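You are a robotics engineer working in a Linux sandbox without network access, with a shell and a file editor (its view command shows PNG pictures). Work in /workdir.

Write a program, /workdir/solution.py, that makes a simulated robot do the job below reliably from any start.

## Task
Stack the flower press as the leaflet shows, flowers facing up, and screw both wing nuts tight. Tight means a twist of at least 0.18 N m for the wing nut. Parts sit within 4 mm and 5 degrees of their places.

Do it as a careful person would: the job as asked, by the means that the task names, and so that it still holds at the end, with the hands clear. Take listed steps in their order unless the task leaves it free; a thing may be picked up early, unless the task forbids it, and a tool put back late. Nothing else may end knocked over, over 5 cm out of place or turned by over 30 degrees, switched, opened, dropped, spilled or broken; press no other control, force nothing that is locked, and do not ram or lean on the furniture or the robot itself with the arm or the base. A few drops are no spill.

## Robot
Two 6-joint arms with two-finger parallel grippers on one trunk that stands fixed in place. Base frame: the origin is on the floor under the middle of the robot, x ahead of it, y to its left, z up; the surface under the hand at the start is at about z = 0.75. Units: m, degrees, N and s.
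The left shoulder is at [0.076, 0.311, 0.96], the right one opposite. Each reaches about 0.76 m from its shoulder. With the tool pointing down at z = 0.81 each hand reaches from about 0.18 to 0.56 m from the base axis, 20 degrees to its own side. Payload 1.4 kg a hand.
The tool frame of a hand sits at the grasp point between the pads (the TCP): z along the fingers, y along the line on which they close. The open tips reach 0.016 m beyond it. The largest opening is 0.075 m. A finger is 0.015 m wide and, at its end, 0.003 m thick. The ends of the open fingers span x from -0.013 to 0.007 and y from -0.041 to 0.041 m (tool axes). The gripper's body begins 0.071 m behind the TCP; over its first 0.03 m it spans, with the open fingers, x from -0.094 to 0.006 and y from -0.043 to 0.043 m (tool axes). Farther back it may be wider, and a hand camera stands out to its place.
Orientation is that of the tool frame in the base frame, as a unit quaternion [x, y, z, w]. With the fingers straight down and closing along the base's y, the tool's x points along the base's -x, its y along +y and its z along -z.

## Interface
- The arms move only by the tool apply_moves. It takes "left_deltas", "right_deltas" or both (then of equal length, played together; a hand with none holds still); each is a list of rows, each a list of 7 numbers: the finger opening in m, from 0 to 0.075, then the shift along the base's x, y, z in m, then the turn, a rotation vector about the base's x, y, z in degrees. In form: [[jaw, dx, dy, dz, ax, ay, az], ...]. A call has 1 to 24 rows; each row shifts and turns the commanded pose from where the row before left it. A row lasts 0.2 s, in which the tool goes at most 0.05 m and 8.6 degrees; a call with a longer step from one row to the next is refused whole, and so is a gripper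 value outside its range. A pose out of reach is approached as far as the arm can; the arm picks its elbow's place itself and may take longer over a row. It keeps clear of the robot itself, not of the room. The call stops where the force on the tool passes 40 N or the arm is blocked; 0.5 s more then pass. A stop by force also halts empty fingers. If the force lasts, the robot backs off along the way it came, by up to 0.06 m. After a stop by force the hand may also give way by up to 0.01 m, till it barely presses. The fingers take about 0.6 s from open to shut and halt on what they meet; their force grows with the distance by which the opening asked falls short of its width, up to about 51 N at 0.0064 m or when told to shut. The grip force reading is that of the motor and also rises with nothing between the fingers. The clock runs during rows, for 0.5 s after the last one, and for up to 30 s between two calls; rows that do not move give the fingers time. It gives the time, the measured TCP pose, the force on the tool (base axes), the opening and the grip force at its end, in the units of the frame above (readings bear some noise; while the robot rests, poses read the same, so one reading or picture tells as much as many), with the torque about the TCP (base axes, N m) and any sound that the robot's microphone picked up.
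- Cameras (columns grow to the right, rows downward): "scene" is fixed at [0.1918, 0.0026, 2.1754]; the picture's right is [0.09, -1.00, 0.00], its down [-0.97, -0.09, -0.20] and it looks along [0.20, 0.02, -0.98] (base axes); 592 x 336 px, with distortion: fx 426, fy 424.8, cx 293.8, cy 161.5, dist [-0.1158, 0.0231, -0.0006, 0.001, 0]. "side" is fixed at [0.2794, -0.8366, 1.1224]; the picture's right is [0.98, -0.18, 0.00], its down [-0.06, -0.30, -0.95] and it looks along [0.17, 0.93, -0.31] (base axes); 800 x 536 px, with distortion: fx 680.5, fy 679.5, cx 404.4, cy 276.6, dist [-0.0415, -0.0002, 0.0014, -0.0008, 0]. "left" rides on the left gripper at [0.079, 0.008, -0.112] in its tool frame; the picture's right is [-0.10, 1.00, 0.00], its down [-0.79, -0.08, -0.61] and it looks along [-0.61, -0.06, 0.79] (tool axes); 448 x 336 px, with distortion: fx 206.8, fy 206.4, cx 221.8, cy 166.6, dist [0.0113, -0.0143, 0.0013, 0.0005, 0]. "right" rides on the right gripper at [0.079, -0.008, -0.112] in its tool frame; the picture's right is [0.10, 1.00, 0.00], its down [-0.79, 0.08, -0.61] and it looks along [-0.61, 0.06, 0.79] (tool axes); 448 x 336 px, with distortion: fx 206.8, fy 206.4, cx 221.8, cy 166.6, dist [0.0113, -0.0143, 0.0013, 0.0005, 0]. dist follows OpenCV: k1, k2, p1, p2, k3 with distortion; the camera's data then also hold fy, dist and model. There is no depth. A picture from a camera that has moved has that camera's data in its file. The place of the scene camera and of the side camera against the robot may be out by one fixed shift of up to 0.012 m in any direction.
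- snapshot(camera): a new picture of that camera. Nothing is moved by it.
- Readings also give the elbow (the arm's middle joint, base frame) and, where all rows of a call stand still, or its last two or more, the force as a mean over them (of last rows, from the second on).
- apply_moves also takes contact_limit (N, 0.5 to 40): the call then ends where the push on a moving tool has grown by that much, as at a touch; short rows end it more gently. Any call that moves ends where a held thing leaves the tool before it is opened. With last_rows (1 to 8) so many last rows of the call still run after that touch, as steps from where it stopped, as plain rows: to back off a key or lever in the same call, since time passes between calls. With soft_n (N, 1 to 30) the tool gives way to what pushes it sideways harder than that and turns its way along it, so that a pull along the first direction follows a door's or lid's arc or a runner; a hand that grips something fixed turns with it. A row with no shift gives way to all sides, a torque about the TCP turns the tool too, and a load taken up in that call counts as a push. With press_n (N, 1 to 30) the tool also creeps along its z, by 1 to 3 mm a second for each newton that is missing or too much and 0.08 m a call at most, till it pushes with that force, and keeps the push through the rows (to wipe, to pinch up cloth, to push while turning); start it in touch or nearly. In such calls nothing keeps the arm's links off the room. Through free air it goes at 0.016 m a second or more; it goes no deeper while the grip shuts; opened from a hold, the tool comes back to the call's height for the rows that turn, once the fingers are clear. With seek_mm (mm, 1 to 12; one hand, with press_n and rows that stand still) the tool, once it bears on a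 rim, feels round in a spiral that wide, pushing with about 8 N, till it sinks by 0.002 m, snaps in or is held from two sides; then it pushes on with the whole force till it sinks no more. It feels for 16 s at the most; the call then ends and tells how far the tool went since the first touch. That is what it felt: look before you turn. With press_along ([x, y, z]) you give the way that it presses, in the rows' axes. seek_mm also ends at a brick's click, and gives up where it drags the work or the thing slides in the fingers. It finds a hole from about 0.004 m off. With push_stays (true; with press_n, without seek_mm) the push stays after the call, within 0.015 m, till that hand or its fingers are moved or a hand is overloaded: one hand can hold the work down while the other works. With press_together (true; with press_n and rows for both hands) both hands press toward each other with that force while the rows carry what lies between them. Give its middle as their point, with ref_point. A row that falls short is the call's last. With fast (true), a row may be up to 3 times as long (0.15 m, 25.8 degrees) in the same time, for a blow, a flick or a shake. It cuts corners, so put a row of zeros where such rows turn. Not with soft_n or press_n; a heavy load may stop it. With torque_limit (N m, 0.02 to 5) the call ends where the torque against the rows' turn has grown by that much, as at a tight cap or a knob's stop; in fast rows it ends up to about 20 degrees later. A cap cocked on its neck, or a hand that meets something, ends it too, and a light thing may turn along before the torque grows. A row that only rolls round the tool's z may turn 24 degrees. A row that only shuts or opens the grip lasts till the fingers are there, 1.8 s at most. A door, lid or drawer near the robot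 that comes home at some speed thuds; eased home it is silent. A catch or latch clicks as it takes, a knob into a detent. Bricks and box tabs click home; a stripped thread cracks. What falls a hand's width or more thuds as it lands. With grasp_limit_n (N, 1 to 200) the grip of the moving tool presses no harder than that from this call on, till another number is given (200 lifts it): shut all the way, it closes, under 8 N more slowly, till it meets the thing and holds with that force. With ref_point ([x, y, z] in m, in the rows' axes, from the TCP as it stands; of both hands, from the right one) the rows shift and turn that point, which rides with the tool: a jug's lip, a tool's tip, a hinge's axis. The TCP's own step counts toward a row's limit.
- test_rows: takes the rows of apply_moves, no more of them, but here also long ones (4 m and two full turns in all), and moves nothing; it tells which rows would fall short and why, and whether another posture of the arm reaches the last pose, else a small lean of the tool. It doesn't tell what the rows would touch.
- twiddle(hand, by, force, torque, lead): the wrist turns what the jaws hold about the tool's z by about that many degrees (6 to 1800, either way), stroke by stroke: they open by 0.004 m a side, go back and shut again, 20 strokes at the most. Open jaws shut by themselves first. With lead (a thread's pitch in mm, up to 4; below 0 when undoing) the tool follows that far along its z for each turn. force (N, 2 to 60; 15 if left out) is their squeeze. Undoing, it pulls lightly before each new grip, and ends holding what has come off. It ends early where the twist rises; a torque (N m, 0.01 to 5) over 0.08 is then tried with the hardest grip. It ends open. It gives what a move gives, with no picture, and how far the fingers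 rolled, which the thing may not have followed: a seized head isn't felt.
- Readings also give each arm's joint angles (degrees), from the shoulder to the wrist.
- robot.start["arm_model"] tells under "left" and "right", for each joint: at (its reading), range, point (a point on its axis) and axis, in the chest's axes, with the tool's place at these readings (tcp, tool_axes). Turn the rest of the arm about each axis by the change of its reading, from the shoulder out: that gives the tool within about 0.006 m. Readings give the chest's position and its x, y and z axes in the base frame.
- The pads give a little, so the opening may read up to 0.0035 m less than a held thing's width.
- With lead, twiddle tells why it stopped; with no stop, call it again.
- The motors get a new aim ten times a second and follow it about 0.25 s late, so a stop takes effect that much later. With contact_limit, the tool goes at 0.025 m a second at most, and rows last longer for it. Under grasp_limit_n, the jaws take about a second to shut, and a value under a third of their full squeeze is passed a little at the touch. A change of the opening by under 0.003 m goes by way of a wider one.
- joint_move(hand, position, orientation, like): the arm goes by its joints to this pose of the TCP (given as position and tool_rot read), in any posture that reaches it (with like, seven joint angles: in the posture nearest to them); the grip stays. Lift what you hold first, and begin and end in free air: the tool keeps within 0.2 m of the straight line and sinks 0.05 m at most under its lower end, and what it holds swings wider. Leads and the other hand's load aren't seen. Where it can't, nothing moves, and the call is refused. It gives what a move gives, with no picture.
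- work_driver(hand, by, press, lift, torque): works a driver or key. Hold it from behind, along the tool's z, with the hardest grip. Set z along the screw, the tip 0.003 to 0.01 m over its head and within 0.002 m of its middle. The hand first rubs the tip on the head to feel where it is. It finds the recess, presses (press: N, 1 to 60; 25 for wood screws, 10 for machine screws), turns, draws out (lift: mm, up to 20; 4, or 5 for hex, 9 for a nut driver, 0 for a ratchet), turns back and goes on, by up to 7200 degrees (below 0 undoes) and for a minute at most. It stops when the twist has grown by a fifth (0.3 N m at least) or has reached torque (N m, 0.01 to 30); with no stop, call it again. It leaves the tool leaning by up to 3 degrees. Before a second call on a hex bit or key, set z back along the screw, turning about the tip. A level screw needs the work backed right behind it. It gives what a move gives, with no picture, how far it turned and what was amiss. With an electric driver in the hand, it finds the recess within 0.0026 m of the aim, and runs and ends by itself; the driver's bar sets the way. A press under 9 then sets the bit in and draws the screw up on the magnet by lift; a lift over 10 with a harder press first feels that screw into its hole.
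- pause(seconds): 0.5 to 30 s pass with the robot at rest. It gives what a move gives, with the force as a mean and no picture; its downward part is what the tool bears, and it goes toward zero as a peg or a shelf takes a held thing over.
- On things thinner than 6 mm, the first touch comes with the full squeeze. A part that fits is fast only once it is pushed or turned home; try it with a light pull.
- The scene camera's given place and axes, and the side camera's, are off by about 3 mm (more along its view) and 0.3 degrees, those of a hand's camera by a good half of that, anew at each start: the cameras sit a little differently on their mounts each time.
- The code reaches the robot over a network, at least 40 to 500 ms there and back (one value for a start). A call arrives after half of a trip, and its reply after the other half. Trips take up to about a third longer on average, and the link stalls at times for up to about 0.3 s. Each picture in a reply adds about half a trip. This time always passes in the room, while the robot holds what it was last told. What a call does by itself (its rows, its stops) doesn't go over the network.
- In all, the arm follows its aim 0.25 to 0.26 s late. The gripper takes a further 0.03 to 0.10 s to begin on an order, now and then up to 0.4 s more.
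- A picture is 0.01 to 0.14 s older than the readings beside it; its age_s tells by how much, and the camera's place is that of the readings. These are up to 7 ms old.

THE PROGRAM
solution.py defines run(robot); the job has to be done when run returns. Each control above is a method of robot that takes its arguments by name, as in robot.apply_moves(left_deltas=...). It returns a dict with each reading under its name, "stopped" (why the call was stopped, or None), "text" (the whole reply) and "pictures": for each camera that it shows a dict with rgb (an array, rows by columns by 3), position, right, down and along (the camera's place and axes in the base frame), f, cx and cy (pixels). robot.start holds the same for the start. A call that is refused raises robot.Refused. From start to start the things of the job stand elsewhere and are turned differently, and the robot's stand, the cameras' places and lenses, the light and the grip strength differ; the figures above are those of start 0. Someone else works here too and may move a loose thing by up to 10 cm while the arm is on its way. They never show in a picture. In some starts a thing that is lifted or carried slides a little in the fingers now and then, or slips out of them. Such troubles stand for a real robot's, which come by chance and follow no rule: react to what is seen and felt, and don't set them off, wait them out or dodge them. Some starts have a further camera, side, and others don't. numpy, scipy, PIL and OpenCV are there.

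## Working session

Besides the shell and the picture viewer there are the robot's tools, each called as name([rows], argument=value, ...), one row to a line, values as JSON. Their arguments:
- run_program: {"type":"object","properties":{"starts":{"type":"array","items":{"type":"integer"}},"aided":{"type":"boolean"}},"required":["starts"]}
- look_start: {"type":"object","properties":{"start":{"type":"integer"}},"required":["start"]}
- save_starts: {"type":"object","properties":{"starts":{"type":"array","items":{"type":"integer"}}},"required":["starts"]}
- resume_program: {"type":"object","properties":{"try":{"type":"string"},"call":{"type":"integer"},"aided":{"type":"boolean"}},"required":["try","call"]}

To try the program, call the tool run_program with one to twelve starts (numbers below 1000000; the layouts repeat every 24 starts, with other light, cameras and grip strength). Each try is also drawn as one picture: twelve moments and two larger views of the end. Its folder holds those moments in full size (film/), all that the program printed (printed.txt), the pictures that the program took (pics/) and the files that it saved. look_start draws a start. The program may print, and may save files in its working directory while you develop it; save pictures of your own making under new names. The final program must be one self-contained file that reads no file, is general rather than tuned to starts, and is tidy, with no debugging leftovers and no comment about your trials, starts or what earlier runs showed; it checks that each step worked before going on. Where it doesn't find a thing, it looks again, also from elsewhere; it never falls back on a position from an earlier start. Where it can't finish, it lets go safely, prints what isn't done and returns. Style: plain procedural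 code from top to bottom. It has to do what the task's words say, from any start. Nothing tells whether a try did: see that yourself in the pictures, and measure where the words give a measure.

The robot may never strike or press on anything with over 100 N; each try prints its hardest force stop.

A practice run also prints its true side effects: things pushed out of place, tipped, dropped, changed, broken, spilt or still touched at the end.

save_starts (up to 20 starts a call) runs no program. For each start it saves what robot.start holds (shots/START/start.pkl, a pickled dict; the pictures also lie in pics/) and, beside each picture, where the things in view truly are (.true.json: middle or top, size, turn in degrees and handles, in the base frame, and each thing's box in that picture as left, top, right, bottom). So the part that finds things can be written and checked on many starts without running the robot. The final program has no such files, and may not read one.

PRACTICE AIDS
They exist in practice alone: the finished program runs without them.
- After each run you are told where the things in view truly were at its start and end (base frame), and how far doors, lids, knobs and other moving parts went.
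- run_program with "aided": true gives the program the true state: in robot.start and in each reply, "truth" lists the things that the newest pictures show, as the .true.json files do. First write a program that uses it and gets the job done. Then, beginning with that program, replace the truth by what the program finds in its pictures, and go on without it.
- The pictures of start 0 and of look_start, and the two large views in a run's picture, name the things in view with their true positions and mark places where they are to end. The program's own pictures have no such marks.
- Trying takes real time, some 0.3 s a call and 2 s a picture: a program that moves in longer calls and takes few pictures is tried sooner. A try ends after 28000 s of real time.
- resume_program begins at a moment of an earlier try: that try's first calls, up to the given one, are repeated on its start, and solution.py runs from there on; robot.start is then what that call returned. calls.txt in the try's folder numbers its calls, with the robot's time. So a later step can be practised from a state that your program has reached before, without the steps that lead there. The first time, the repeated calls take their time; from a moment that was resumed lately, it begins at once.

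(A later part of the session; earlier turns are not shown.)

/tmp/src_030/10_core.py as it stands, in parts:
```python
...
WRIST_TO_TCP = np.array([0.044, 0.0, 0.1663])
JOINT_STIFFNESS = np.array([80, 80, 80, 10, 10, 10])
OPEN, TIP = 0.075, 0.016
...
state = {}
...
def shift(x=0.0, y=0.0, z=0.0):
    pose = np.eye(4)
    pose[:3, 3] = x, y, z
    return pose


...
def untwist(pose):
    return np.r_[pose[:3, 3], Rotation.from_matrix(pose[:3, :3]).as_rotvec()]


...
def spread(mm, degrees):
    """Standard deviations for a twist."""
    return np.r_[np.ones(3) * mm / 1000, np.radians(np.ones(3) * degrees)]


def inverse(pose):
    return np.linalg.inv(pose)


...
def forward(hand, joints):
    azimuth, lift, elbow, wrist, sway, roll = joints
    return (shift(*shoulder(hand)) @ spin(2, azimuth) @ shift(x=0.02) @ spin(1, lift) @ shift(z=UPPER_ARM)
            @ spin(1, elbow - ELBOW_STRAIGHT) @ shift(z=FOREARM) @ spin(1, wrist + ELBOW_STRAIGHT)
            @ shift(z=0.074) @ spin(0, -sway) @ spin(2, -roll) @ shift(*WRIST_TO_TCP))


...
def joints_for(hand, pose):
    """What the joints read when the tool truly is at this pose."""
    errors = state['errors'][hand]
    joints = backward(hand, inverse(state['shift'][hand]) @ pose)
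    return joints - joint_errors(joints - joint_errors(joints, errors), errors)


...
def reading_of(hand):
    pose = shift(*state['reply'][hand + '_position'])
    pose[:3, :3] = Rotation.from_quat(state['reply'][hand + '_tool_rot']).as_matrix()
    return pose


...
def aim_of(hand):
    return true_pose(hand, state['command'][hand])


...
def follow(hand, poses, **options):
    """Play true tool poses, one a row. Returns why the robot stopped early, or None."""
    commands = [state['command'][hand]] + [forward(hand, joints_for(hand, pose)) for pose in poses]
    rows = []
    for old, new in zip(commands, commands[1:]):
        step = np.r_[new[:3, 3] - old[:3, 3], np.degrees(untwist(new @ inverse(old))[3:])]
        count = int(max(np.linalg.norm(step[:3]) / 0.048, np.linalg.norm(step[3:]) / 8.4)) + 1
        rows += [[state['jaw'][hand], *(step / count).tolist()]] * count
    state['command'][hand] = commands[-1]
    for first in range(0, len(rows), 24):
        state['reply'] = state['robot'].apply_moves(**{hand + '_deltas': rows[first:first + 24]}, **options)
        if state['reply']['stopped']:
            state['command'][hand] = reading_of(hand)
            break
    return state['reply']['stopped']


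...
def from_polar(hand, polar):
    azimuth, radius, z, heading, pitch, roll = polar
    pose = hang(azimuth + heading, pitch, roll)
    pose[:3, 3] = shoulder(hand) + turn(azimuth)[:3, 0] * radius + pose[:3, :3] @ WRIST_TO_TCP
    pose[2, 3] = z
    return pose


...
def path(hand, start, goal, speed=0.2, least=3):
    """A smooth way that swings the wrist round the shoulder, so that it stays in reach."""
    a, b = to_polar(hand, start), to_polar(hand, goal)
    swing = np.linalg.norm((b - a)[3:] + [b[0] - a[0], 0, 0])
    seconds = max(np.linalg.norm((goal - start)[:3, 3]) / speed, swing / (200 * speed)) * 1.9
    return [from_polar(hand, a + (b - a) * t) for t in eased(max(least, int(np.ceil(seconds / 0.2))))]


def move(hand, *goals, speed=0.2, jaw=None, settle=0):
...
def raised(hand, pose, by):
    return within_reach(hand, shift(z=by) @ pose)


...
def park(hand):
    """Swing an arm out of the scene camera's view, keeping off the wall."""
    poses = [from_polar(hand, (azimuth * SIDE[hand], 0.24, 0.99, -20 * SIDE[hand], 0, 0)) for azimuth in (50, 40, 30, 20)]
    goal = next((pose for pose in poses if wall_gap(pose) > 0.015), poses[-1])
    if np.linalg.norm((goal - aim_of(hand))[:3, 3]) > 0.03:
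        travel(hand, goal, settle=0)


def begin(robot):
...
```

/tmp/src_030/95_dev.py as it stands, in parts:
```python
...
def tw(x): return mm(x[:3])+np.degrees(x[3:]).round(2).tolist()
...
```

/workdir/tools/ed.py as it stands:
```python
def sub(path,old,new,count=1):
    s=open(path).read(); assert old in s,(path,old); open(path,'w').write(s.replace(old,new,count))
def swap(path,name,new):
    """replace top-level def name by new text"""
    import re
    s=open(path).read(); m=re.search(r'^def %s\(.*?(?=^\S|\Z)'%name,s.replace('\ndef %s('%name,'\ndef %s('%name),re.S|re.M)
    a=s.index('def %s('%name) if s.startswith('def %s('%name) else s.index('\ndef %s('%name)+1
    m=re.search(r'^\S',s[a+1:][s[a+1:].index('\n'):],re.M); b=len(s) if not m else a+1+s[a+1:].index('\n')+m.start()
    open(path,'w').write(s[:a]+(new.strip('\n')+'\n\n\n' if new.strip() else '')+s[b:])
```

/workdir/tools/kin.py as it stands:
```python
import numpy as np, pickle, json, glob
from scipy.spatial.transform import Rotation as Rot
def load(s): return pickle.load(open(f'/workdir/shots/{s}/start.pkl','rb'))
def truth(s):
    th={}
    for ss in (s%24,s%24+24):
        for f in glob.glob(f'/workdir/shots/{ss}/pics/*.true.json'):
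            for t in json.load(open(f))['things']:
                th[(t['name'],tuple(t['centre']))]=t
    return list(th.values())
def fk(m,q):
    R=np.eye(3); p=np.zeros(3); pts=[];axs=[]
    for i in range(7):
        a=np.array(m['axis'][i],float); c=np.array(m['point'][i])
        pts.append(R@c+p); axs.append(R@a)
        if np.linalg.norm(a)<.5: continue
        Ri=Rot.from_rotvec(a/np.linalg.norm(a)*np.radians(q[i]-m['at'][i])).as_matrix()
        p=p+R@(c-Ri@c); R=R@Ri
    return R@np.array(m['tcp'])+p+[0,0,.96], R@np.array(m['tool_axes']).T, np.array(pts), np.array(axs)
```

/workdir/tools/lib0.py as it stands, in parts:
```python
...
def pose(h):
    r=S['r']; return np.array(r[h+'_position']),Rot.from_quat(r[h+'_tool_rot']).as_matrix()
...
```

```bash
cd /workdir; cat src/65_screw.py src/80_run.py src/95_dev.py probes/hooks.py probes/full.py tools/build.sh tools/ed.py tools/dev.py
```

```text
# ---------------------------------------------------------------- screwing on the wing nuts

def nut_seat():
    """The height of the top of a wing nut's boss when it has run down."""
    return BASE_TOP + stack_height() + RINGS['washer'][2] + RINGS['nut'][2]


def plan_strokes(side):
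    """The hand that turns the nut on a bolt, its pitch, and the heading in the middle of its strokes."""
    tip, options = bolt_tip(state['base'], side), []
    for hand, pitch in itertools.product(SIDE, range(0, 31, 5)):
        middle = azimuth_of(hand, tip)
        poses = np.array([shift(*tip[:3, 3]) @ pinch('nut', middle + sway, pitch) for sway in range(-95, 96, 19)])
        options.append((comfort(hand, poses, 0.02).min() - 0.8 * pitch - 20 * radius_of(hand, tip), hand, pitch, middle))
    score, hand, pitch, middle = max(options)
    if score < -100:
        raise Trouble('the bolt is out of reach')
    return hand, pitch, middle


def fetch_nut(nut, turner, pitch):
    """Move a wing nut to where the hand that is to turn it can take it at its pitch."""
    bare = bare_table(survey()[0]) & ~footprint(base_part(), 0.02)
    room = cv2.distanceTransform(bare.astype(np.uint8), cv2.DIST_L2, 3)[::5, ::5] * MAP_STEP
    spots, room = map_grid()[::5, ::5][room > 0.03] + [0, 0, RINGS['nut'][2]], room[room > 0.03]
    options = []
    for hand, lean in itertools.product(SIDE, (0, 10, 20, 30, 36, 42)):
        grips, scores = pinch_scores(hand, nut, lean, range(-90, 90, 15))
        options.append((scores.max() - 0.3 * lean - 3 * (hand != turner), hand, lean, grips[scores.argmax()]))
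    score, hand, lean, grip = max(options, key=lambda option: option[0])
    if score < -100:
        hand = min(SIDE, key=lambda hand: radius_of(hand, nut['at']))
        drag(hand, nut, 0.08 * (shoulder(hand)[:2] - nut['at'][:2, 3]) / radius_of(hand, nut['at']))
        return

    def straight_out(hand, lean):
        return np.array([shift(*spot) @ pinch('nut', azimuth_of(hand, shift(*spot)), lean) for spot in spots])

    places, again = straight_out(hand, lean), straight_out(turner, pitch)
    scores = (comfort(hand, places, 0.03) + comfort(turner, again, 0.03) + 300 * np.minimum(room, 0.05)
              - 20 * np.linalg.norm(spots - state['base'][:3, 3], axis=1)
              - 1000 * ~(clear_of_press(places) & clear_of_press(places, FINGER_BALLS) & clear_of_press(again)))
    if not len(scores) or scores.max() < -100:
        raise Trouble('there is no free place for the wing nut')
    pick_small(hand, nut, grip)
    nut['at'] = level(places[scores.argmax()] @ state['held']['at'], nut['at'][2, 3])
    put_down(hand, nut['at'])
    state['loose']['nut'].append(nut)


def bear_on(hand, pose, force):
    follow(hand, [nudge(aim_of(hand), bearing_down(hand, pose, force), aim_of(hand), t) for t in [*eased(8), 1]])


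def stroke_poses(side, step):
    """The poses that turn the held nut clockwise by steps, as far as the wrist goes."""
    nut, axis = state['nuts'][side], shift(*bolt_tip(state['base'], side)[:2, 3])
    start = tool_at(nut['hand'])
    angle = max(wrap(yaw_of(start) - nut['middle']) + 90, 1)
    return [axis @ turn(-a) @ inverse(axis) @ start for a in np.linspace(0, angle, int(angle / step) + 2)]


def stroke(side, force):
    """Turn the held nut as far as the wrist goes, pressing on it. True if it met resistance on the way."""
    nut = state['nuts'][side]
    hand, poses = nut['hand'], stroke_poses(side, 8)
    bear_on(hand, poses[0], force)
    stopped = follow(hand, [bearing_down(hand, pose, force) for pose in poses[1:]], torque_limit=0.12)
    turns = (wrap(yaw_of(poses[0]) - yaw_of(tool_at(hand)) - 90) + 90) / 360
    nut['height'] = max(nut['height'] - THREAD_PITCH * turns, nut_seat())
    return stopped is not None


def release_nut(side):
    nut = state['nuts'][side]
    bear_on(nut['hand'], tool_at(nut['hand']), 0)
    nut['wings'] = yaw_of(tool_at(nut['hand']))
    set_jaw(nut['hand'], 0.05)


def nut_on_bolt(view, side):
    """The yaw of the wings of the nut on a bolt; None if a view shows none there."""
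    found = nut_over_press(view, shift(*see_tip(view, side)[:2], state['nuts'][side]['height']), 0.004)
    return yaw_of(found['at']) if found['fit'] > 0.55 else None


def take_nut(side):
    """Swing back over the nut on a bolt and take it along its wings. False if it is not there."""
    nut = state['nuts'][side]
    hand = nut['hand']

    def heading():
        return nut['middle'] + 15 + wrap(nut['wings'] - nut['middle'] - 15, 180)

    def grip_pose(heading, lift):
        place = shift(*bolt_tip(state['base'], side)[:2, 3], nut['height'] + lift)
        return place @ pinch('nut', heading, nut['pitch'])

    if distance(tool_at(hand), bolt_tip(state['base'], side)) > 0.02:
        park(PARTNER[hand])
        travel(hand, grip_pose(heading(), 0.03), jaw=0.05)
        nut['felt_at'] = np.inf
    now = nut['middle'] + wrap(yaw_of(tool_at(hand)) - nut['middle'])
    follow(hand, [grip_pose(now + (heading() - now) * t, 0.025) for t in [0, *eased(20), 1]])
    wings = nut_on_bolt(take_view(hand), side)
    if wings is None:
        move(hand, grip_pose(nut['middle'], 0.06), settle=2)
        wings = nut_on_bolt(take_view(hand), side)
    if wings is None:
        return False
    if abs(wrap(wings - nut['wings'], 180)) > 8:
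        nut['wings'] = wings
    if abs(heading() - nut['felt_at']) > 30:
        nut['felt_at'], state['jaw'][hand] = heading(), 0.034
        move(hand, grip_pose(heading(), 0.025))
        touch_down(hand, grip_pose(heading(), BASE_TOP + stack_height() + RINGS['nut'][2] - nut['height']))
    grasp(hand, 'nut', grip_pose(heading(), 0.004), 0.03)
    return True


def put_on_nut(side):
    """Set a wing nut on a bolt and give it its first half turn."""
    state['nuts'].pop(side, None)
    hand, pitch, middle = plan_strokes(side)
    for _ in range(5):
        nut = look_for('nut', hand)
        grips, scores = pinch_scores(hand, nut, pitch, (0, 8, -8, 16, -16))
        if scores.max() > -100:
            break
        fetch_nut(nut, hand, pitch)
    else:
        raise Trouble('the wing nut is out of reach')
    park(PARTNER[hand])
    pick_small(hand, nut, grips[scores.argmax()])
    onto_bolt(hand, side, middle + 90)
    state['nuts'][side] = {'hand': hand, 'pitch': pitch, 'middle': middle, 'felt_at': middle + 90,
                           'height': (tool_at(hand) @ state['held']['at'])[2, 3]}
    state['held'] = None
    stroke(side, 5)
    release_nut(side)


def tighten(side):
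    """Turn the held nut on in small steps. True once it is tight, False at the end of the wrist's way.

    The hand bears down hard, so that the press does not turn on the table.
    """
    hand, poses = state['nuts'][side]['hand'], stroke_poses(side, 4)
    bear_on(hand, poses[0], HOLD_DOWN)
    torques = []
    for pose in poses[1:]:
        if follow(hand, [bearing_down(hand, pose, HOLD_DOWN)] * 3):
            raise Trouble('the hand was stopped while tightening')
        torques.append(state['reply'][hand + '_moment'][2])
        if np.mean([0, *torques][-2:]) > TIGHT:
            print(f'A wing nut is tight: the wrist reads {torques[-1]:.2f} N m')
            return True
    return False


def screw_down(side):
    """Put a wing nut on a bolt and run it down by half turns, until it is tight."""
    for _ in range(26):
        if side not in state['nuts'] or not take_nut(side):
            put_on_nut(side)
            continue
        tight = stroke(side, 12) and tighten(side)
        release_nut(side)
        if tight:
            return rise(state['nuts'][side]['hand'], 0.06)
    raise Trouble('the wing nut does not run down the bolt')


# ---------------------------------------------------------------- the job

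def find_base():
    """Look for the base in the scene camera's picture, unless it still is where it was."""
    scene, parts = survey()
    if 'base' in state and sound(refine(scene, press_at(scene, state['base']), spread(2, 0.5), (2, 1.5))):
        return
    bases = [part['at'] for part in parts if part['kind'] == 'base']
    if not bases:
        raise Trouble('the base is not to be seen')
    yaw = yaw_of(state.get('base', np.eye(4)))
    state['base'] = shift(*bases[0][:2, 3], BASE_TOP) @ turn(yaw + wrap(yaw_of(bases[0]) - yaw, 180))


def get_ready():
    scene, parts = survey()
    if not any(part['kind'] == 'base' for part in parts):
        raise Trouble('the base is not to be seen')
    find_edges(scene)
    calibrate(*survey())
    find_base()


def free_the_blotters():
    for _ in range(4):
        scene, parts = survey()
        board = next((part for part in parts if part['kind'] == 'board'), None)
        if not board:
            raise Trouble('the board is not to be seen')
        if {part['kind'] for part in parts if not part['covered']} >= set(BLOTTERS):
            return
        bare = bare_table(scene)
        goal, _ = choose_work_place(bare | footprint(base_part(), 0.012))
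        clear_board(board, bare & ~footprint({'kind': 'base', 'at': goal}, 0.02))
    raise Trouble('the blotters are not all to be seen')


def place_base():
    find_base()
    goal, cost = choose_work_place(bare_table(survey()[0]) | footprint(base_part(), 0.012))
    if work_costs(state['base'][None])[0] > cost + 3:
        carry_base(goal)


def recover():
    """Lay down what is held, and take both hands up and away."""
    held = state['held']
    try:
        if held and held['kind'] != 'base' and width_of(held['hand']) > 0.004:
            rise(held['hand'], 0.05)
            put_down(held['hand'], held['from'])
    except Trouble as trouble:
        print(f"While laying down the {held['kind']}: {trouble}")
    state['held'] = None
    for hand in SIDE:
        follow(hand, path(hand, aim_of(hand), tool_at(hand), 0.05))
        set_jaw(hand, min(width_of(hand) + 0.014, OPEN))
        follow(hand, path(hand, aim_of(hand), raised(hand, aim_of(hand), 0.06 * (tool_at(hand)[2, 3] < 0.87)), 0.1))


def run(robot):
    begin(robot)
    steps = [('calibrating', get_ready), ('looking for the wing nuts', sweep, 'nut', 2),
             ('clearing the blotters', free_the_blotters), ('placing the base', place_base)]
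    for kind in LEAFLET_ORDER:
        steps += [(f'stacking the {kind}', stack_part, kind), (f'checking the {kind}', check_top)]
    steps += [('putting on a washer', put_on_washer, side) for side in (-1, 1)]
    steps += [('screwing on a wing nut', screw_down, side) for side in (-1, 1)]
    steps += [('tightening the first wing nut again', screw_down, -1)]
    for number, (name, step, *arguments) in enumerate(steps):
        for state['retry'] in range(7):
            try:
                if state['retry'] and 'base' in state:
                    find_base()
                step(*arguments)
                break
            except (Trouble, robot.Refused) as trouble:
                print(f'While {name}: {trouble}')
                recover()
        else:
            print('Not done:', ', '.join(name for name, *_ in steps[number:]))
            return
# ---- development hooks
import pickle, sys, time
sys.path.insert(0,'/workdir/tools')
from dev import kind_of
LOG=[]; CALLS=[]; DEV={'calls':0}
def say(*a): print('[%d %.0fs]'%(DEV['calls'],state['reply']['t']),*a,flush=True,file=open('say.txt','a'))
def mm(x): return (np.asarray(x)*1000).round(1).tolist()
def tw(x): return mm(x[:3])+np.degrees(x[3:]).round(2).tolist()
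class Tap:
    def __init__(s,robot): s.r=robot; s.start=robot.start; s.Refused=robot.Refused
    def snapshot(s,camera):
        o=s.r.snapshot(camera=camera); DEV['calls']+=1; DEV['truth']=o.get('truth')
        LOG.append(dict(cam=camera,pic={k:v for k,v in o['pictures'][camera].items() if k!='rgb'},truth=o.get('truth'),call=DEV['calls'],tag=sys._getframe(2).f_code.co_name,
                        r={k:v for k,v in state['reply'].items() if k not in('pictures','text','arm_model')},errors=dict(state['errors']),scene_twist=state['scene_twist'],extra=__import__('copy').deepcopy({k:state.get(k) for k in('base','watched','held','stack','wall','near_edge','loose','top','nuts')})))
        return o
    def __getattr__(s,n):
        def f(**k):
            o=getattr(s.r,n)(**k); DEV['calls']+=1
            fr=sys._getframe(1); names=[]
            while fr and len(names)<7: names.append(fr.f_code.co_name); fr=fr.f_back
            CALLS.append(dict(call=DEV['calls'],k={a:(np.float32(b) if 'deltas' in a else b) for a,b in k.items()},by=names,cmd=dict(state['command']),errors=dict(state['errors']),r={a:b for a,b in o.items() if a not in('pictures','arm_model','truth','text')}))
            for l in o['text'].split('\n'):
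                if any(w in l for w in('ound','heard','thud','click','crack')): say('SOUND',l[:150])
            if o['stopped']: say('STOP',o['stopped'])
            return o
        return f
def save_log(): pickle.dump(dict(log=LOG,calls=CALLS,mount=state['mount']),open('log.pkl','wb'))
def checkpoint(name):
    move('left',aim_of('left'))
    pickle.dump(({k:v for k,v in state.items() if k not in('robot','reply')},DEV['calls']),open('ck_%s.pkl'%name,'wb')); say('checkpoint',name)
def restore(robot,path):
    s,DEV['calls']=pickle.load(open(path,'rb')); state.update(s,robot=Tap(robot),reply=robot.start)
def true_things(kind): return [t for t in DEV['truth'] or [] if kind_of(t)==kind]
def vs_truth(part):
    T=true_things(part['kind'])
    if not T: return None
    t=min(T,key=lambda t:np.linalg.norm(part['at'][:2,3]-t['centre'][:2])); z=.765 if part['kind']=='base' else t['centre'][2]+t['size'][2]/2
    return mm(part['at'][:3,3]-[*t['centre'][:2],z])+[round(float(wrap(yaw_of(part['at'])-t['yaw'],180)),1)]
def show_parts(parts): say([(p['kind'],int(p['covered'])) for p in parts])
_la=look_at
def look_at(hand,part,freedom):
    f=_la(hand,part,freedom); say('look',hand,part['kind'],f and ('%.2f'%f['fit'],tw(untwist(inverse(part['at'])@f['at'])))); return f
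_hb=held_over_base
def held_over_base(hand):
    p=_hb(hand); say('own',mm(hole_gaps(state['held']['kind'],p)),'lag',mm((tool_at(hand)-aim_of(hand))[:3,3])); return p
_sf=seen_from_far_end
def seen_from_far_end(hand,kind,pose):
    p=_sf(hand,kind,pose); T=[t for t in true_things(kind) if np.linalg.norm(t['centre'][:2]-state['base'][:2,3])<.03]
    say('   far',mm(hole_gaps(kind,p)),T and max(T,key=lambda t:t['centre'][2])['foot_top_z']); return p
_pt=plan_transfer
def plan_transfer(hand,part):
    o=_pt(hand,part); say('plan',hand,part['kind'],'r %.3f score %.1f'%(radius_of(hand,part['at']),o[0]),to_polar(hand,part['at']@o[1])[3:].round()); return o
_dr=drag
def drag(hand,part,way): say('drag',part['kind'],mm(way)); _dr(hand,part,way)
_hr=held_ring
def held_ring(view):
    r=_hr(view); DEV['ring']=r; return r
_rn=ring_near
def ring_near(view,kind,frame,reach):
    r=_rn(view,kind,frame,reach); DEV['rfit']=r['fit']; return r
_np=nut_over_press
def nut_over_press(view,frame,reach):
    r=_np(view,frame,reach); DEV['rfit']=r['fit']
    if not state['held']: say(' nut on bolt %.2f'%r['fit'],mm((r['at']-frame)[:2,3]),round(wrap(yaw_of(r['at'])-yaw_of(view['tool']),180)))
    return r
_st=see_tip
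def see_tip(view,side):
    t=_st(view,side); h=state['held']
    if h and 'ring' in DEV: say(' ring-tip',mm(DEV['ring'][:3,3]-t),'fit %.2f'%DEV['rfit'],'held',mm(h['at'][:3,3]),'lag',mm((tool_at(h['hand'])-aim_of(h['hand']))[:3,3]))
    return t
_sa=small_at
def small_at(view,part,reach):
    f=_sa(view,part,reach); say('small',view['camera'],part['kind'],f and ('%.2f'%f['fit'],mm(f['at'][:3,3]),round(yaw_of(f['at'])),vs_truth(f))); return f
_ps=pick_small
def pick_small(hand,part,grip):
    say('pick',hand,to_polar(hand,part['at']@grip)[3:].round()); _ps(hand,part,grip); say('width',width_of(hand))
def truth_line(*kinds): return [(t['centre'],t['yaw']) for t in DEV['truth'] or [] if kind_of(t) in kinds and (t['centre'][2]>.79 or kind_of(t)=='base')]
_stroke=stroke
def stroke(side,force):
    n=state['nuts'][side]; hand=n['hand']; z0=tool_at(hand)[2,3]; o=_stroke(side,force); r=state['reply']
    say('stroke',o,'z',mm([z0,tool_at(hand)[2,3],n['height']]),'yaw',round(wrap(yaw_of(tool_at(hand))-n['middle'])),'M',r[hand+'_moment'],'F',r[hand+'_wrist_force'],'w',width_of(hand),truth_line('nut','base')); return o
_tg=tighten
def tighten(side):
    n=state['nuts'][side]; hand=n['hand']; c=len(CALLS); o=_tg(side); take_view(hand)
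    say('tight',o,[x['r'][hand+'_moment'][2] for x in CALLS[c:]],'F',state['reply'][hand+'_wrist_force'],truth_line('nut','base')); return o
def stepper(f):
    def g(*a):
        f(*a)
        DEV['n']=DEV.get('n',0)+1; checkpoint('%02d'%DEV['n'])
    return g
get_ready,free_the_blotters,place_base,check_top,put_on_washer,screw_down=map(stepper,(get_ready,free_the_blotters,place_base,check_top,put_on_washer,screw_down))
_rc=recover
def recover(): say('TROUBLE',sys.exc_info()[1]); _rc()
_td=touch_down
def touch_down(hand,touch):
    z=state['errors'][hand][12]; _td(hand,touch); say('touch',hand,'excess',mm(z-state['errors'][hand][12]),'lag',mm((tool_at(hand)-aim_of(hand))[:3,3]))
_run=run
def run(robot):
    try: _run(Tap(robot))
    finally: save_log()
#!/bin/bash
# build.sh probe [python line]: dev build with hooks; build.sh final: plain
cd /workdir
if [ "$1" = final ]; then cat src/[0-8]*.py > solution.py; else cat src/[0-8]*.py src/95_dev.py probes/hooks.py $1 > solution.py; echo "$2" >> solution.py; fi
python3 -m py_compile solution.py; wc -l solution.py
def sub(path,old,new,count=1):
    s=open(path).read(); assert old in s,(path,old); open(path,'w').write(s.replace(old,new,count))
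def swap(path,name,new):
    """replace top-level def name by new text"""
    import re
    s=open(path).read(); m=re.search(r'^def %s\(.*?(?=^\S|\Z)'%name,s.replace('\ndef %s('%name,'\ndef %s('%name),re.S|re.M)
    a=s.index('def %s('%name) if s.startswith('def %s('%name) else s.index('\ndef %s('%name)+1
    m=re.search(r'^\S',s[a+1:][s[a+1:].index('\n'):],re.M); b=len(s) if not m else a+1+s[a+1:].index('\n')+m.start()
    open(path,'w').write(s[:a]+(new.strip('\n')+'\n\n\n' if new.strip() else '')+s[b:])
import sys,glob,time,pickle,json; sys.path.insert(0,'/workdir/tools')
import kin
def source(): return ''.join(open(f).read() for f in sorted(glob.glob('/workdir/src/[0-8]*.py')))
def kind_of(t):
    n=t['name']; return n.split()[0] if 'blotter' in n else 'rest' if n=='drying rest' else 'wrest' if n=='washer rest' else n.split()[-1]
class Fake:
    class Refused(Exception): pass
    def __init__(s,start): s.start=start
    def snapshot(s,camera): return s.start
def overlay(G,view,parts,scale=2,colour=(0,0,255),im=None):
    import cv2,numpy as np
    if im is None:
        im=view['image'][...,::-1].copy(); im[view['clear']<.5]*=.6; im=cv2.resize(im.astype(np.uint8),None,fx=scale,fy=scale,interpolation=cv2.INTER_CUBIC)
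    for p in parts:
        for u in G['project'](view,G['apply'](p['at'],G['outline'](p['kind'])[0])):
            if abs(u).max()<3000: cv2.circle(im,tuple((((u+.5)*scale-.5)*16).astype(int)),16,colour,-1,cv2.LINE_AA,4)
    return im
class Rep:
    """replay log entries"""
    def __init__(s,G,run):
        s.G=G; s.run=run; d=pickle.load(open(f'/workdir/runs/{run}/log.pkl','rb')); s.L=d['log']; s.start=kin.load(0); G['begin'](s); G['state']['mount']=d['mount']
    def view(s,i):
        G=s.G; st=G['state']; e=s.e=s.L[i]; s.i=i; st['reply']=e['r']; st['errors']=e['errors']; st['scene_twist']=e['scene_twist']; st.update(e.get('extra',{}))
        st['shift']={h:G['arm_shift'](h,st['errors'][h]) for h in st['errors']}
        return G['take_view'](e['cam'])
    def call(s,c): return s.view([i for i,e in enumerate(s.L) if e['call']==c][0])
    def snapshot(s,camera): return {'pictures':{camera:{**s.e['pic'],'rgb':rgb_of(s.run,s.i)}}}
def rgb_of(run,i):
    import cv2,os
    fs=sorted((f for f in glob.glob(f'/workdir/runs/{run}/pics/*.png') if '/000_' not in f),key=lambda n:int(os.path.basename(n).split('_')[0]))
    return cv2.imread(fs[i])[...,::-1]
```

```bash
cd /workdir; cat tools/lim.py; cat tools/calls.py; grep -n "tight\|stroke" runs/030_start2/say.txt | cut -c1-420 | tail -22; echo; grep -n "tight" runs/030_start4/say.txt | cut -c1-520
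```

```text
# rows whose joints leave the range
import sys; sys.path.insert(0,'/workdir/tools')
from dev import *
exec(source())
for run in sys.argv[1:]:
    R=Rep(globals(),run); C=pickle.load(open(f'/workdir/runs/{run}/log.pkl','rb'))['calls']; cmd={}; print('==',run); last={}
    for n,c in enumerate(C):
        h='left' if 'left_deltas' in c['k'] else 'right'; rows=c['k'][h+'_deltas']
        if h in cmd:
            p=cmd[h].copy(); Q=[]; far=0
            for r in rows:
                p[:3,3]+=r[1:4]; p[:3,:3]=Rotation.from_rotvec(np.radians(r[4:].astype(float))).as_matrix()@p[:3,:3]; q=backward(h,p); Q.append(np.degrees(q)); far=max(far,np.linalg.norm((forward(h,q)-p)[:3,3]))
            Q=np.array(Q); lo,hi=Q.min(0),Q.max(0)
            state['reply']=c['r']
            if hi[3]>86 or lo[3]<-86 or np.abs(Q[:,4]).max()>86 or np.abs(Q[:,5]).max()>116 or lo[2]<22 or hi[2]>165 or far>.0005:
                print(c['call'],h[0],'/'.join(n for n in c['by'] if n not in('follow','move','f','g','<lambda>'))[:36],lo.round().astype(int),hi.round().astype(int),'far %.1f'%(far*1e3),((p-reading_of(h))[:3,3]*1e3).round(),(c['r']['stopped'] or '')[:10])
            cmd[h]=p
        else: cmd[h]=c['cmd'][h].copy()
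        if c['r']['stopped']: state['reply']=c['r']; cmd[h]=reading_of(h)
# calls.py run lo hi : list calls
import sys; sys.path.insert(0,'/workdir/tools')
from dev import *
exec(source())
run,lo,hi=sys.argv[1],int(sys.argv[2]),int(sys.argv[3]); R=Rep(globals(),run)
C=pickle.load(open(f'/workdir/runs/{run}/log.pkl','rb'))['calls']
for c in C:
    if not lo<=c['call']<=hi: continue
    h='left' if 'left_deltas' in c['k'] else 'right'; state['reply']=c['r']; state['errors']=c['errors']; state['shift']={k:arm_shift(k,state['errors'][k]) for k in SIDE}
    t=tool_at(h); a=true_pose(h,c['cmd'][h]); rows=c['k'].get(h+'_deltas',[])
    print(c['call'],h[0],'/'.join(n for n in c['by'] if n not in('follow','move','f','g','<lambda>'))[:40],len(rows),'tool',(t[:3,3]*1000).round(1),'tipz %.1f'%(1000*apply(t,(0,0,TIP))[2]),'aim-tool',((a-t)[:3,3]*1000).round(1),'yaw %.1f'%yaw_of(t),to_polar(h,t)[4:].round(1),'w %.4f'%width_of(h),'F',c['r'][h+'_wrist_force'],c['r']['stopped'] or '')
169:[654 1549s] stroke False z [819.2, 817.8, 809.6] yaw -90 M [0.35, -0.26, 0.07] F [-2.7, -3.8, 3.7] w 0.013 [([0.473, 0.058, 0.778], -102.0), ([0.456, -0.025, 0.811], -51.0)]
171:[669 1589s] stroke False z [821.3, 817.6, 809.1] yaw -90 M [-0.02, 0.05, 0.1] F [1.0, 0.0, 9.7] w 0.0128 [([0.476, 0.056, 0.778], -103.0), ([0.456, -0.026, 0.81], 129.0)]
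173:[682 1626s] stroke False z [819.4, 816.0, 808.6] yaw -90 M [-0.09, 0.01, 0.06] F [0.9, 0.2, 9.7] w 0.0129 [([0.475, 0.054, 0.778], -103.0), ([0.456, -0.029, 0.81], -50.0)]
175:[694 1661s] stroke False z [820.3, 817.0, 808.1] yaw -89 M [0.02, 0.02, 0.06] F [6.5, 3.0, 10.5] w 0.0129 [([0.475, 0.054, 0.778], -103.0), ([0.456, -0.029, 0.809], 131.0)]
177:[707 1697s] stroke False z [818.9, 815.3, 807.6] yaw -90 M [0.03, -0.08, 0.1] F [-2.2, -3.4, 10.0] w 0.0125 [([0.475, 0.054, 0.778], -103.0), ([0.456, -0.029, 0.809], -47.0)]
179:[718 1729s] stroke False z [818.1, 814.9, 807.1] yaw -90 M [-0.08, 0.33, 0.07] F [6.7, 2.6, 10.8] w 0.0125 [([0.475, 0.054, 0.778], -103.0), ([0.456, -0.029, 0.808], 133.0)]
181:[731 1766s] stroke False z [817.2, 813.5, 806.5] yaw -90 M [-0.03, -0.02, 0.11] F [-3.1, -1.7, 10.9] w 0.0127 [([0.476, 0.054, 0.778], -103.0), ([0.456, -0.029, 0.808], -45.0)]
183:[744 1802s] stroke False z [819.2, 815.3, 806.0] yaw -90 M [0.12, 0.06, 0.09] F [-3.5, -2.1, 9.2] w 0.0127 [([0.476, 0.054, 0.778], -103.0), ([0.457, -0.029, 0.807], 121.0)]
185:[756 1836s] stroke False z [817.8, 814.4, 805.5] yaw -90 M [-0.06, 0.18, 0.08] F [2.9, 0.9, 11.7] w 0.0127 [([0.476, 0.054, 0.778], -103.0), ([0.457, -0.028, 0.807], -60.0)]
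187:[770 1872s] stroke False z [816.1, 812.3, 805.0] yaw -89 M [0.19, -0.23, 0.07] F [-3.8, -3.8, 10.2] w 0.0125 [([0.476, 0.055, 0.778], -103.0), ([0.457, -0.028, 0.806], 120.0)]
189:[784 1910s] stroke False z [816.8, 812.7, 805.0] yaw -89 M [0.06, 0.07, 0.09] F [2.3, 0.4, 11.3] w 0.0127 [([0.476, 0.055, 0.778], -103.0), ([0.457, -0.028, 0.806], -61.0)]
192:[796 1945s] stroke True z [817.8, 817.5, 805.0] yaw -83 M [0.08, 0.04, -0.07] F [-2.1, -2.0, 0.3] w 0.0123 [([0.476, 0.055, 0.778], -103.0), ([0.457, -0.028, 0.805], 118.0)]
193:[800 1951s] tight False [0.04, 0.25, 0.18] F [2.1, 1.2, 25.0] [([0.473, 0.054, 0.778], -102.0), ([0.456, -0.029, 0.805], -63.0)]
196:[814 1982s] stroke True z [816.4, 816.7, 805.0] yaw 89 M [-0.18, 0.31, -0.04] F [4.9, 4.8, 2.1] w 0.0127 [([0.474, 0.055, 0.778], -102.0), ([0.456, -0.029, 0.805], -63.0)]
197:[861 2056s] tight False [0.01, 0.17, 0.19, 0.19, 0.23, 0.28, 0.29, 0.27, 0.35, 0.31, 0.29, 0.24, 0.22, 0.15, 0.08, 0.01, 0.03, 0.05, 0.12, 0.07, 0.09, 0.1, 0.07, 0.07, 0.09, 0.07, 0.13, 0.09, 0.11, 0.15, 0.11, 0.19, 0.06, 0.08, 0.11, 0.14, 0.15, 0.14, 0.14, 0.15, 0.2, 0.17, 0.11, 0.17, 0.16, 0.17] F [0.9, 0.6, 24.6] [([0.469, 0.055, 0.778], -100.0), ([0.455, -0.029, 0.804], 145.0)]
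201:[881 2104s] stroke True z [815.3, 815.8, 805.0] yaw -71 M [0.04, 0.03, -0.06] F [-3.5, -2.8, 1.0] w 0.0126 [([0.467, 0.053, 0.778], -101.0), ([0.452, -0.031, 0.805], 144.0)]
202:[888 2115s] tight False [0.04, 0.2, 0.19, 0.12, 0.09, 0.28] F [2.3, 1.1, 24.9] [([0.461, 0.052, 0.778], -97.0), ([0.451, -0.032, 0.805], 148.0)]
205:[901 2155s] stroke True z [817.8, 818.9, 805.0] yaw -66 M [0.0, 0.08, -0.11] F [-2.3, -1.8, 0.3] w 0.0125 [([0.461, 0.052, 0.778], -97.0), ([0.451, -0.032, 0.805], 148.0)]
206:[910 2169s] tight True [0.02, 0.0, -0.12, -0.05, 0.04, 0.24, 0.54, 0.75] F [1.8, -0.2, 24.3] [([0.455, 0.052, 0.778], -93.0), ([0.452, -0.033, 0.805], 152.0)]

196:[811 1648s] tight True [-0.05, 0.08, 0.0, 0.03, 0.07, 0.14, 0.17, 0.17, 0.2, 0.2, 0.23, 0.22, 0.29, 0.27, 0.35, 0.36, 0.37, 0.38, 0.44] F [-1.1, 1.7, 24.7] [([0.358, -0.192, 0.778], -95.0), ([0.351, -0.276, 0.805], 29.0)]
242:[1045 2168s] tight True [-0.05, 0.06, 0.12, 0.12, 0.1, 0.09, 0.05, 0.06, 0.16, 0.19, 0.21, 0.25, 0.25, 0.32, 0.35, 0.4, 0.42] F [-0.6, 1.4, 23.8] [([0.347, -0.204, 0.778], -84.0), ([0.338, -0.119, 0.805], -100.0), ([0.355, -0.289, 0.805], 39.0)]
248:[1078 2224s] tight True [0.0, 0.17, 0.17, 0.11, 0.05, 0.08, 0.27, 0.47, 0.52] F [0.2, 0.3, 24.7] [([0.341, -0.206, 0.778], -79.0), ([0.324, -0.123, 0.805], -95.0), ([0.357, -0.29, 0.805], 40.0)]
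```

```bash
cd /workdir; python3 - <<'E'
import sys; sys.path.insert(0,'tools')
import kin
s=kin.load(0)
for j in s['arm_model']['left']['joints'] if isinstance(s['arm_model']['left'],dict) and 'joints' in s['arm_model']['left'] else [s['arm_model']['left']]: print(j)
E
grep -l joint_move probes/* ; grep -l joint_move runs/*/calls.txt | head
```

```text
{'at': [-35.05, 5.44, 0.0, 101.75, 72.79, 90.66, -34.94], 'range': [[-148.0, 173.0], [-88.0, 118.0], [0.0, 0.0], [2.0, 175.0], [-88.0, 88.0], [2.0, 178.0], [-118.0, 118.0]], 'point': [[0.06, 0.3, -0.0409], [0.0764, 0.3115, 0.0], [0.0764, 0.3115, 0.0], [0.0969, 0.3258, 0.2628], [0.303, 0.4704, 0.2477], [0.3353, 0.4932, 0.1737], [0.3028, 0.4708, 0.1384]], 'axis': [[0.0, 0.0, -1.0], [-0.5743, 0.8187, 0.0], [0.0, 0.0, 0.0], [-0.5743, 0.8187, 0.0], [-0.5743, 0.8187, 0.0], [0.8187, 0.5743, 0.0004], [0.0063, -0.0097, 0.9999]], 'slides': [False, False, False, False, False, False, False], 'tcp': [0.258, 0.472, 0.0077], 'tool_axes': [[-1.0, -0.002, 0.0063], [-0.0019, 1.0, 0.0097], [-0.0063, 0.0097, -0.9999]]}
```

```bash
cd /workdir; grep -c SOUND runs/030_start*/say.txt; cat > probes/jm.py <<'E'
def run(robot):
    begin(robot); h='right'
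    def show(tag):
        print(tag,'cmd-reading',tw(untwist(inverse(reading_of(h))@state['command'][h])),state['reply']['stopped']); print('   ',[l for l in state['reply']['text'].split('\n') if not l.startswith(('left','right','chest','t:'))])
    goal=from_polar(h,(-10,0.35,0.9,0,0,0))
    move(h,goal,settle=2); show('plain')
    move(h,from_polar(h,(-10,0.25,0.95,0,-45,0)),settle=2); show('wrist limit')
    move(h,goal,settle=2); show('back')
    move(h,from_polar(h,(-10,0.62,0.9,0,0,0)),settle=2); show('far')
    move(h,goal,settle=2); show('back')
    c=state['command'][h]
    for k in range(2):
        state['reply']=robot.joint_move(hand=h,position=c[:3,3].tolist(),orientation=Rotation.from_matrix(c[:3,:3]).as_quat().tolist(),like=state['reply'][h+'_joint angles']); show('joint_move'); print(state['reply']['t'])
        move(h,goal,settle=2); show('still')
        move(h,shift(z=0.05)@goal,goal,settle=2); show('up and down')
E
tools/build.sh probes/jm.py
```

```text
runs/030_start0/say.txt:0
runs/030_start1/say.txt:0
runs/030_start2/say.txt:1
runs/030_start3/say.txt:0
runs/030_start4/say.txt:0
runs/030_start5/say.txt:0
2089 solution.py
```

run_program(starts=[0])

```text
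start 0: the program ran to its end; ended at 25 s after 11 calls; force stops 0; side effects: none; picture: runs/031_start0/film.png
truly, at the start (base frame, m): press base middle [0.591, -0.039, 0.778], turned -177.0 degrees; corrugated spacer middle [0.397, 0.338, 0.763], turned -104.0 degrees; pink flower blotter middle [0.49, -0.226, 0.778], turned -106.0 degrees; corrugated spacer middle [0.481, 0.317, 0.763], turned -104.0 degrees; yellow flower blotter middle [0.657, -0.275, 0.763], turned -105.0 degrees; corrugated spacer middle [0.566, 0.296, 0.763], turned -104.0 degrees; blue flower blotter middle [0.406, -0.203, 0.778], turned -105.0 degrees; corrugated spacer middle [0.65, 0.274, 0.763], turned -104.0 degrees; press board middle [0.508, -0.157, 0.766], turned -10.0 degrees; washer middle [0.384, 0.085, 0.764], turned -101.0 degrees; washer middle [0.374, 0.034, 0.764], turned -101.0 degrees; wing nut middle [0.46, 0.082, 0.758], turned 106.0 degrees; wing nut middle [0.392, -0.039, 0.758], turned -59.0 degrees; washer rest middle [0.379, 0.06, 0.756], turned -101.0 degrees; drying rest middle [0.531, -0.24, 0.756], turned -105.0 degrees; drying rest middle [0.524, 0.306, 0.756], turned -104.0 degrees
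truly, at the end (base frame, m): press base middle [0.591, -0.039, 0.778], turned -177.0 degrees; corrugated spacer middle [0.397, 0.338, 0.763], turned -104.0 degrees; pink flower blotter middle [0.49, -0.226, 0.778], turned -106.0 degrees; corrugated spacer middle [0.481, 0.317, 0.763], turned -104.0 degrees; yellow flower blotter middle [0.657, -0.275, 0.763], turned -105.0 degrees; corrugated spacer middle [0.566, 0.296, 0.763], turned -104.0 degrees; blue flower blotter middle [0.406, -0.203, 0.778], turned -105.0 degrees; corrugated spacer middle [0.65, 0.274, 0.763], turned -104.0 degrees; press board middle [0.508, -0.157, 0.766], turned -10.0 degrees; washer middle [0.384, 0.085, 0.764], turned -101.0 degrees; washer middle [0.374, 0.034, 0.764], turned -101.0 degrees; wing nut middle [0.46, 0.082, 0.758], turned 106.0 degrees; wing nut middle [0.392, -0.039, 0.758], turned -59.0 degrees; drying rest middle [0.531, -0.24, 0.756], turned -105.0 degrees; drying rest middle [0.524, 0.306, 0.756], turned -104.0 degrees; washer rest middle [0.379, 0.06, 0.756], turned -101.0 degrees
plain cmd-reading [-0.6, -1.5, 2.1, -0.08, 0.35, 0.24] None
    []
wrist limit cmd-reading [31.5, 0.0, 11.7, 0.05, 7.87, -0.03] None
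    []
back cmd-reading [26.0, 0.5, -12.8, -0.04, 7.49, 0.11] None
    []
far cmd-reading [28.8, 0.6, -10.6, 0.0, 7.94, -0.0] None
    []
back cmd-reading [27.3, 0.3, -14.0, 0.03, 6.91, -0.0] None
    []
joint_move cmd-reading [-0.2, 0.3, -1.3, 0.01, 0.11, 0.02] None
    []
16.2
still cmd-reading [0.2, 0.0, -1.2, 0.01, 0.11, 0.02] None
    []
up and down cmd-reading [-0.5, 0.1, 2.4, 0.03, 0.34, 0.13] None
    []
joint_move cmd-reading [-0.5, 0.3, 1.8, 0.01, 0.11, 0.13] None
    []
20.8
still cmd-reading [-0.6, 0.3, 1.8, 0.01, 0.11, 0.13] None
    []
up and down cmd-reading [-0.3, 0.1, 3.1, 0.03, 0.34, 0.13] None
    []
```

```bash
cd /workdir; python3 - <<'E'
import sys; sys.path.insert(0,'tools')
from ed import *
f='src/10_core.py'
sub(f,"JOINT_STIFFNESS = ","JOINT_RANGE = np.radians([[-140, -84, 27, -84, -84, -114], [140, 114, 170, 84, 84, 114]])\nJOINT_STIFFNESS = ")
sub(f,"""    commands = [state['command'][hand]] + [forward(hand, joints_for(hand, pose)) for pose in poses]
""","""    commands = [state['command'][hand]] + [forward(hand, np.clip(joints_for(hand, pose), *JOINT_RANGE)) for pose in poses]
""")
swap(f,'travel','''
def resume_command(hand):
    """In free air: if the robot has cut rows short and so lost step with the command, give it that pose outright."""
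    command = state['command'][hand]
    astray = untwist(inverse(shift(*command[:3, 3])) @ reading_of(hand) @ inverse(command) @ shift(*command[:3, 3]))
    if np.any(np.abs(astray) > spread([10, 10, 18], 4)):
        state['reply'] = state['robot'].joint_move(
            hand=hand, position=command[:3, 3].tolist(), orientation=Rotation.from_matrix(command[:3, :3]).as_quat().tolist(),
            like=state['reply'][hand + '_joint angles'])
        if state['reply']['stopped']:
            state['command'][hand] = reading_of(hand)


def travel(hand, goal, height=0.86, speed=0.2, jaw=None, settle=2):
    """Go up, across and down."""
    stops = [raised(hand, pose, height - pose[2, 3]) for pose in (aim_of(hand), goal) if pose[2, 3] < height - 0.005]
    move(hand, *stops, goal, speed=speed, jaw=jaw, settle=settle)
    resume_command(hand)
''')
sub(f,"travel(hand, goal, settle=0)","travel(hand, goal, settle=1)")
E
cat tools/crop.py; cat tools/sb1.py; cat tools/thr.py; python3 - <<'E'
import pickle,collections,glob
for r in sorted(glob.glob('/workdir/runs/0[23]*/log.pkl')):
    L=pickle.load(open(r,'rb'))['log']; c=collections.Counter(e['tag'] for e in L)
    if c['gap_now'] or c['take_nut']: print(r.split('/')[-2],c['gap_now'],c['take_nut'],c['put_on_washer'],len(L))
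E
```

```text
# crop.py scale cols run:call ... : crops round the nearer bolt tip
import sys; sys.path.insert(0,'/workdir/tools')
from dev import *
exec(source())
ims=[]; SC=float(sys.argv[1]); cols=int(sys.argv[2])
for a in sys.argv[3:]:
    run,cs=a.split(':'); R=Rep(globals(),run); lo,hi=(cs.split('-')*2)[:2]
    for i,e in enumerate(R.L):
        if not int(lo)<=e['call']<=int(hi): continue
        v=R.view(i); im=cv2.resize(v['image'][...,::-1].astype(np.uint8),None,fx=SC,fy=SC,interpolation=cv2.INTER_CUBIC)
        c=project(v,min((bolt_tip(state['base'],s)[:3,3] for s in(1,-1)),key=lambda p:np.linalg.norm(p-v['tool'][:3,3])))
        im=cv2.getRectSubPix(im,(300,300),(float(c[0]*SC),float(c[1]*SC))); cv2.putText(im,'c%d %s'%(e['call'],e['tag']),(3,294),0,.45,(0,255,255),1); ims.append(im)
while len(ims)%cols: ims.append(ims[0]*0)
cv2.imwrite('view/a.png',np.vstack([np.hstack(ims[i:i+cols]) for i in range(0,len(ims),cols)]))
# see_base regression over runs
import sys; sys.path.insert(0,'/workdir/tools')
import sb0; from sb0 import *
for run in sys.argv[1:]:
    R=Rep(vars(sb0),run); out=[]; n=0; fb=[]
    for i,e in enumerate(R.L):
        if e['tag'] in('held_over_base','gap_now','check_top','put_on_washer','seen_from_far_end','take_nut','watch_far_bolt') and (i%2 or len(e['extra']['stack'])>6):
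            a=replay(R,i); n+=1
            if not a or a[3] is None: out.append(e['call'])
        if e['tag']=='survey' and e['extra']['base'] is not None:
            v=R.view(i); fb.append([round(float(sb0.refine(v,press_at(v,state['base']@d),spread(2,.5),(2,1.5))['fit']),2) for d in(np.eye(4),shift(.015),shift(y=.012))])
    print(run,n,out,np.min(fb,0),np.max(fb,0))
import sys,re,numpy as np
for run in sys.argv[1:]:
    print('==',run); rows=[]
    def flush():
        if rows:
            a=np.array(rows); print('    pecks n=%d first %s'%(len(a),a[0].tolist()),'| z',a[1:,2].tolist()[:9],'| last',a[-1].tolist()); rows.clear()
    for l in open(f'/workdir/runs/{run}/say.txt'):
        if 'ring-tip' in l:
            v=[float(x) for x in re.findall(r'-?\d+\.\d+',l.split('ring-tip')[1])]; rows.append(v[:3]+v[4:7:2]+[v[9]])
        elif re.search(r'touch|pick|TROUBLE|checkpoint 1[1-9]|stroke',l):
            flush()
            if 'stroke' not in l: print(l.strip()[:100])
023_start7 24 0 2 322
024_start1 15 0 2 234
025_start2 9 0 2 203
025_start3 9 0 2 209
025_start4 14 0 2 223
026_start1 17 0 2 255
026_start2 15 19 2 242
026_start4 9 0 2 274
029_start2 19 21 2 351
030_start0 219 0 2 553
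030_start1 50 0 1 271
030_start2 12 14 2 347
030_start4 19 25 2 249
030_start5 15 12 2 251
```

```bash
cd /workdir; python3 tools/thr.py 030_start0 | cut -c1-250 | head -30; python3 - <<'E'
import pickle
L=pickle.load(open('/workdir/runs/030_start0/log.pkl','rb'))['log']
print([(e['call'],e['extra']['held']['kind'][0]) for e in L if e['tag']=='gap_now'][:45])
E
```

```text
== 030_start0
[241 513s] TROUBLE the base is not where it was seen
[402 830s] TROUBLE the far end of the spacer is not seen
[484 999s] TROUBLE the spacer does not go on the bolt
[535 1096s] TROUBLE the far end of the spacer is not seen
[730 1453s] checkpoint 11
[743 1485s] pick right [-62.  16.   0.]
[750 1499s] touch right excess 5.4 lag [3.8, 1.8, 6.5]
    pecks n=1 first [1.0, 4.3, 33.3, 0.6, 8.9, 0.9] | z [] | last [1.0, 4.3, 33.3, 0.6, 8.9, 0.9]
[769 1531s] touch right excess -5.3 lag [3.9, 1.4, 6.6]
    pecks n=22 first [4.6, -0.9, 21.1, 5.4, 7.5, -1.3] | z [10.8, 5.5, 5.4, 5.3, 5.3, 5.3, 5.4, 5.4, 5.6] | last [-0.5, 0.7, 5.7, 6.6, 7.2, 18.4]
[813 1614s] TROUBLE the washer does not go on the bolt
[821 1633s] touch right excess 5.3 lag [3.8, 0.6, 11.7]
[843 1681s] pick right [-65.  16.   0.]
[851 1697s] touch right excess 0.2 lag [2.5, 1.1, 7.3]
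    pecks n=1 first [0.2, 5.4, 32.8, -2.4, 9.4, 0.6] | z [] | last [0.2, 5.4, 32.8, -2.4, 9.4, 0.6]
[870 1728s] touch right excess -4.8 lag [2.4, 1.2, 7.6]
    pecks n=22 first [2.7, -2.7, 19.5, 2.4, 8.0, -3.0] | z [11.5, 5.0, 5.0, 5.0, 4.7, 5.3, 4.5, 4.6, 4.9] | last [0.2, 1.3, 4.4, 3.1, 7.8, 16.4]
[914 1813s] TROUBLE the washer does not go on the bolt
[925 1836s] touch right excess 5.3 lag [2.3, -0.1, 6.4]
[953 1894s] pick right [-36.  16.   0.]
[961 1910s] touch right excess -0.3 lag [3.2, -0.1, 5.6]
    pecks n=1 first [1.3, 1.4, 33.1, 0.7, 11.2, 1.0] | z [] | last [1.3, 1.4, 33.1, 0.7, 11.2, 1.0]
[979 1938s] touch right excess -8.1 lag [3.0, 0.0, 8.8]
[981 1940s] TROUBLE the washer is not seen in the fingers
[988 1955s] touch right excess 8.4 lag [3.1, 0.2, 8.2]
[1010 2002s] pick right [-72.  16.   0.]
[1018 2017s] touch right excess -0.0 lag [2.0, -0.3, 5.7]
    pecks n=1 first [0.0, 2.8, 29.0, -0.7, 9.7, -3.2] | z [] | last [0.0, 2.8, 29.0, -0.7, 9.7, -3.2]
[1040 2054s] touch right excess -6.5 lag [2.9, -0.1, 9.0]
[(761, 'w'), (771, 'w'), (773, 'w'), (775, 'w'), (777, 'w'), (779, 'w'), (781, 'w'), (783, 'w'), (785, 'w'), (787, 'w'), (789, 'w'), (791, 'w'), (793, 'w'), (795, 'w'), (797, 'w'), (799, 'w'), (801, 'w'), (803, 'w'), (805, 'w'), (807, 'w'), (809, 'w'), (811, 'w'), (813, 'w'), (863, 'w'), (872, 'w'), (874, 'w'), (876, 'w'), (878, 'w'), (880, 'w'), (882, 'w'), (884, 'w'), (886, 'w'), (888, 'w'), (890, 'w'), (892, 'w'), (894, 'w'), (896, 'w'), (898, 'w'), (900, 'w'), (902, 'w'), (904, 'w'), (906, 'w'), (908, 'w'), (910, 'w'), (912, 'w')]
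```

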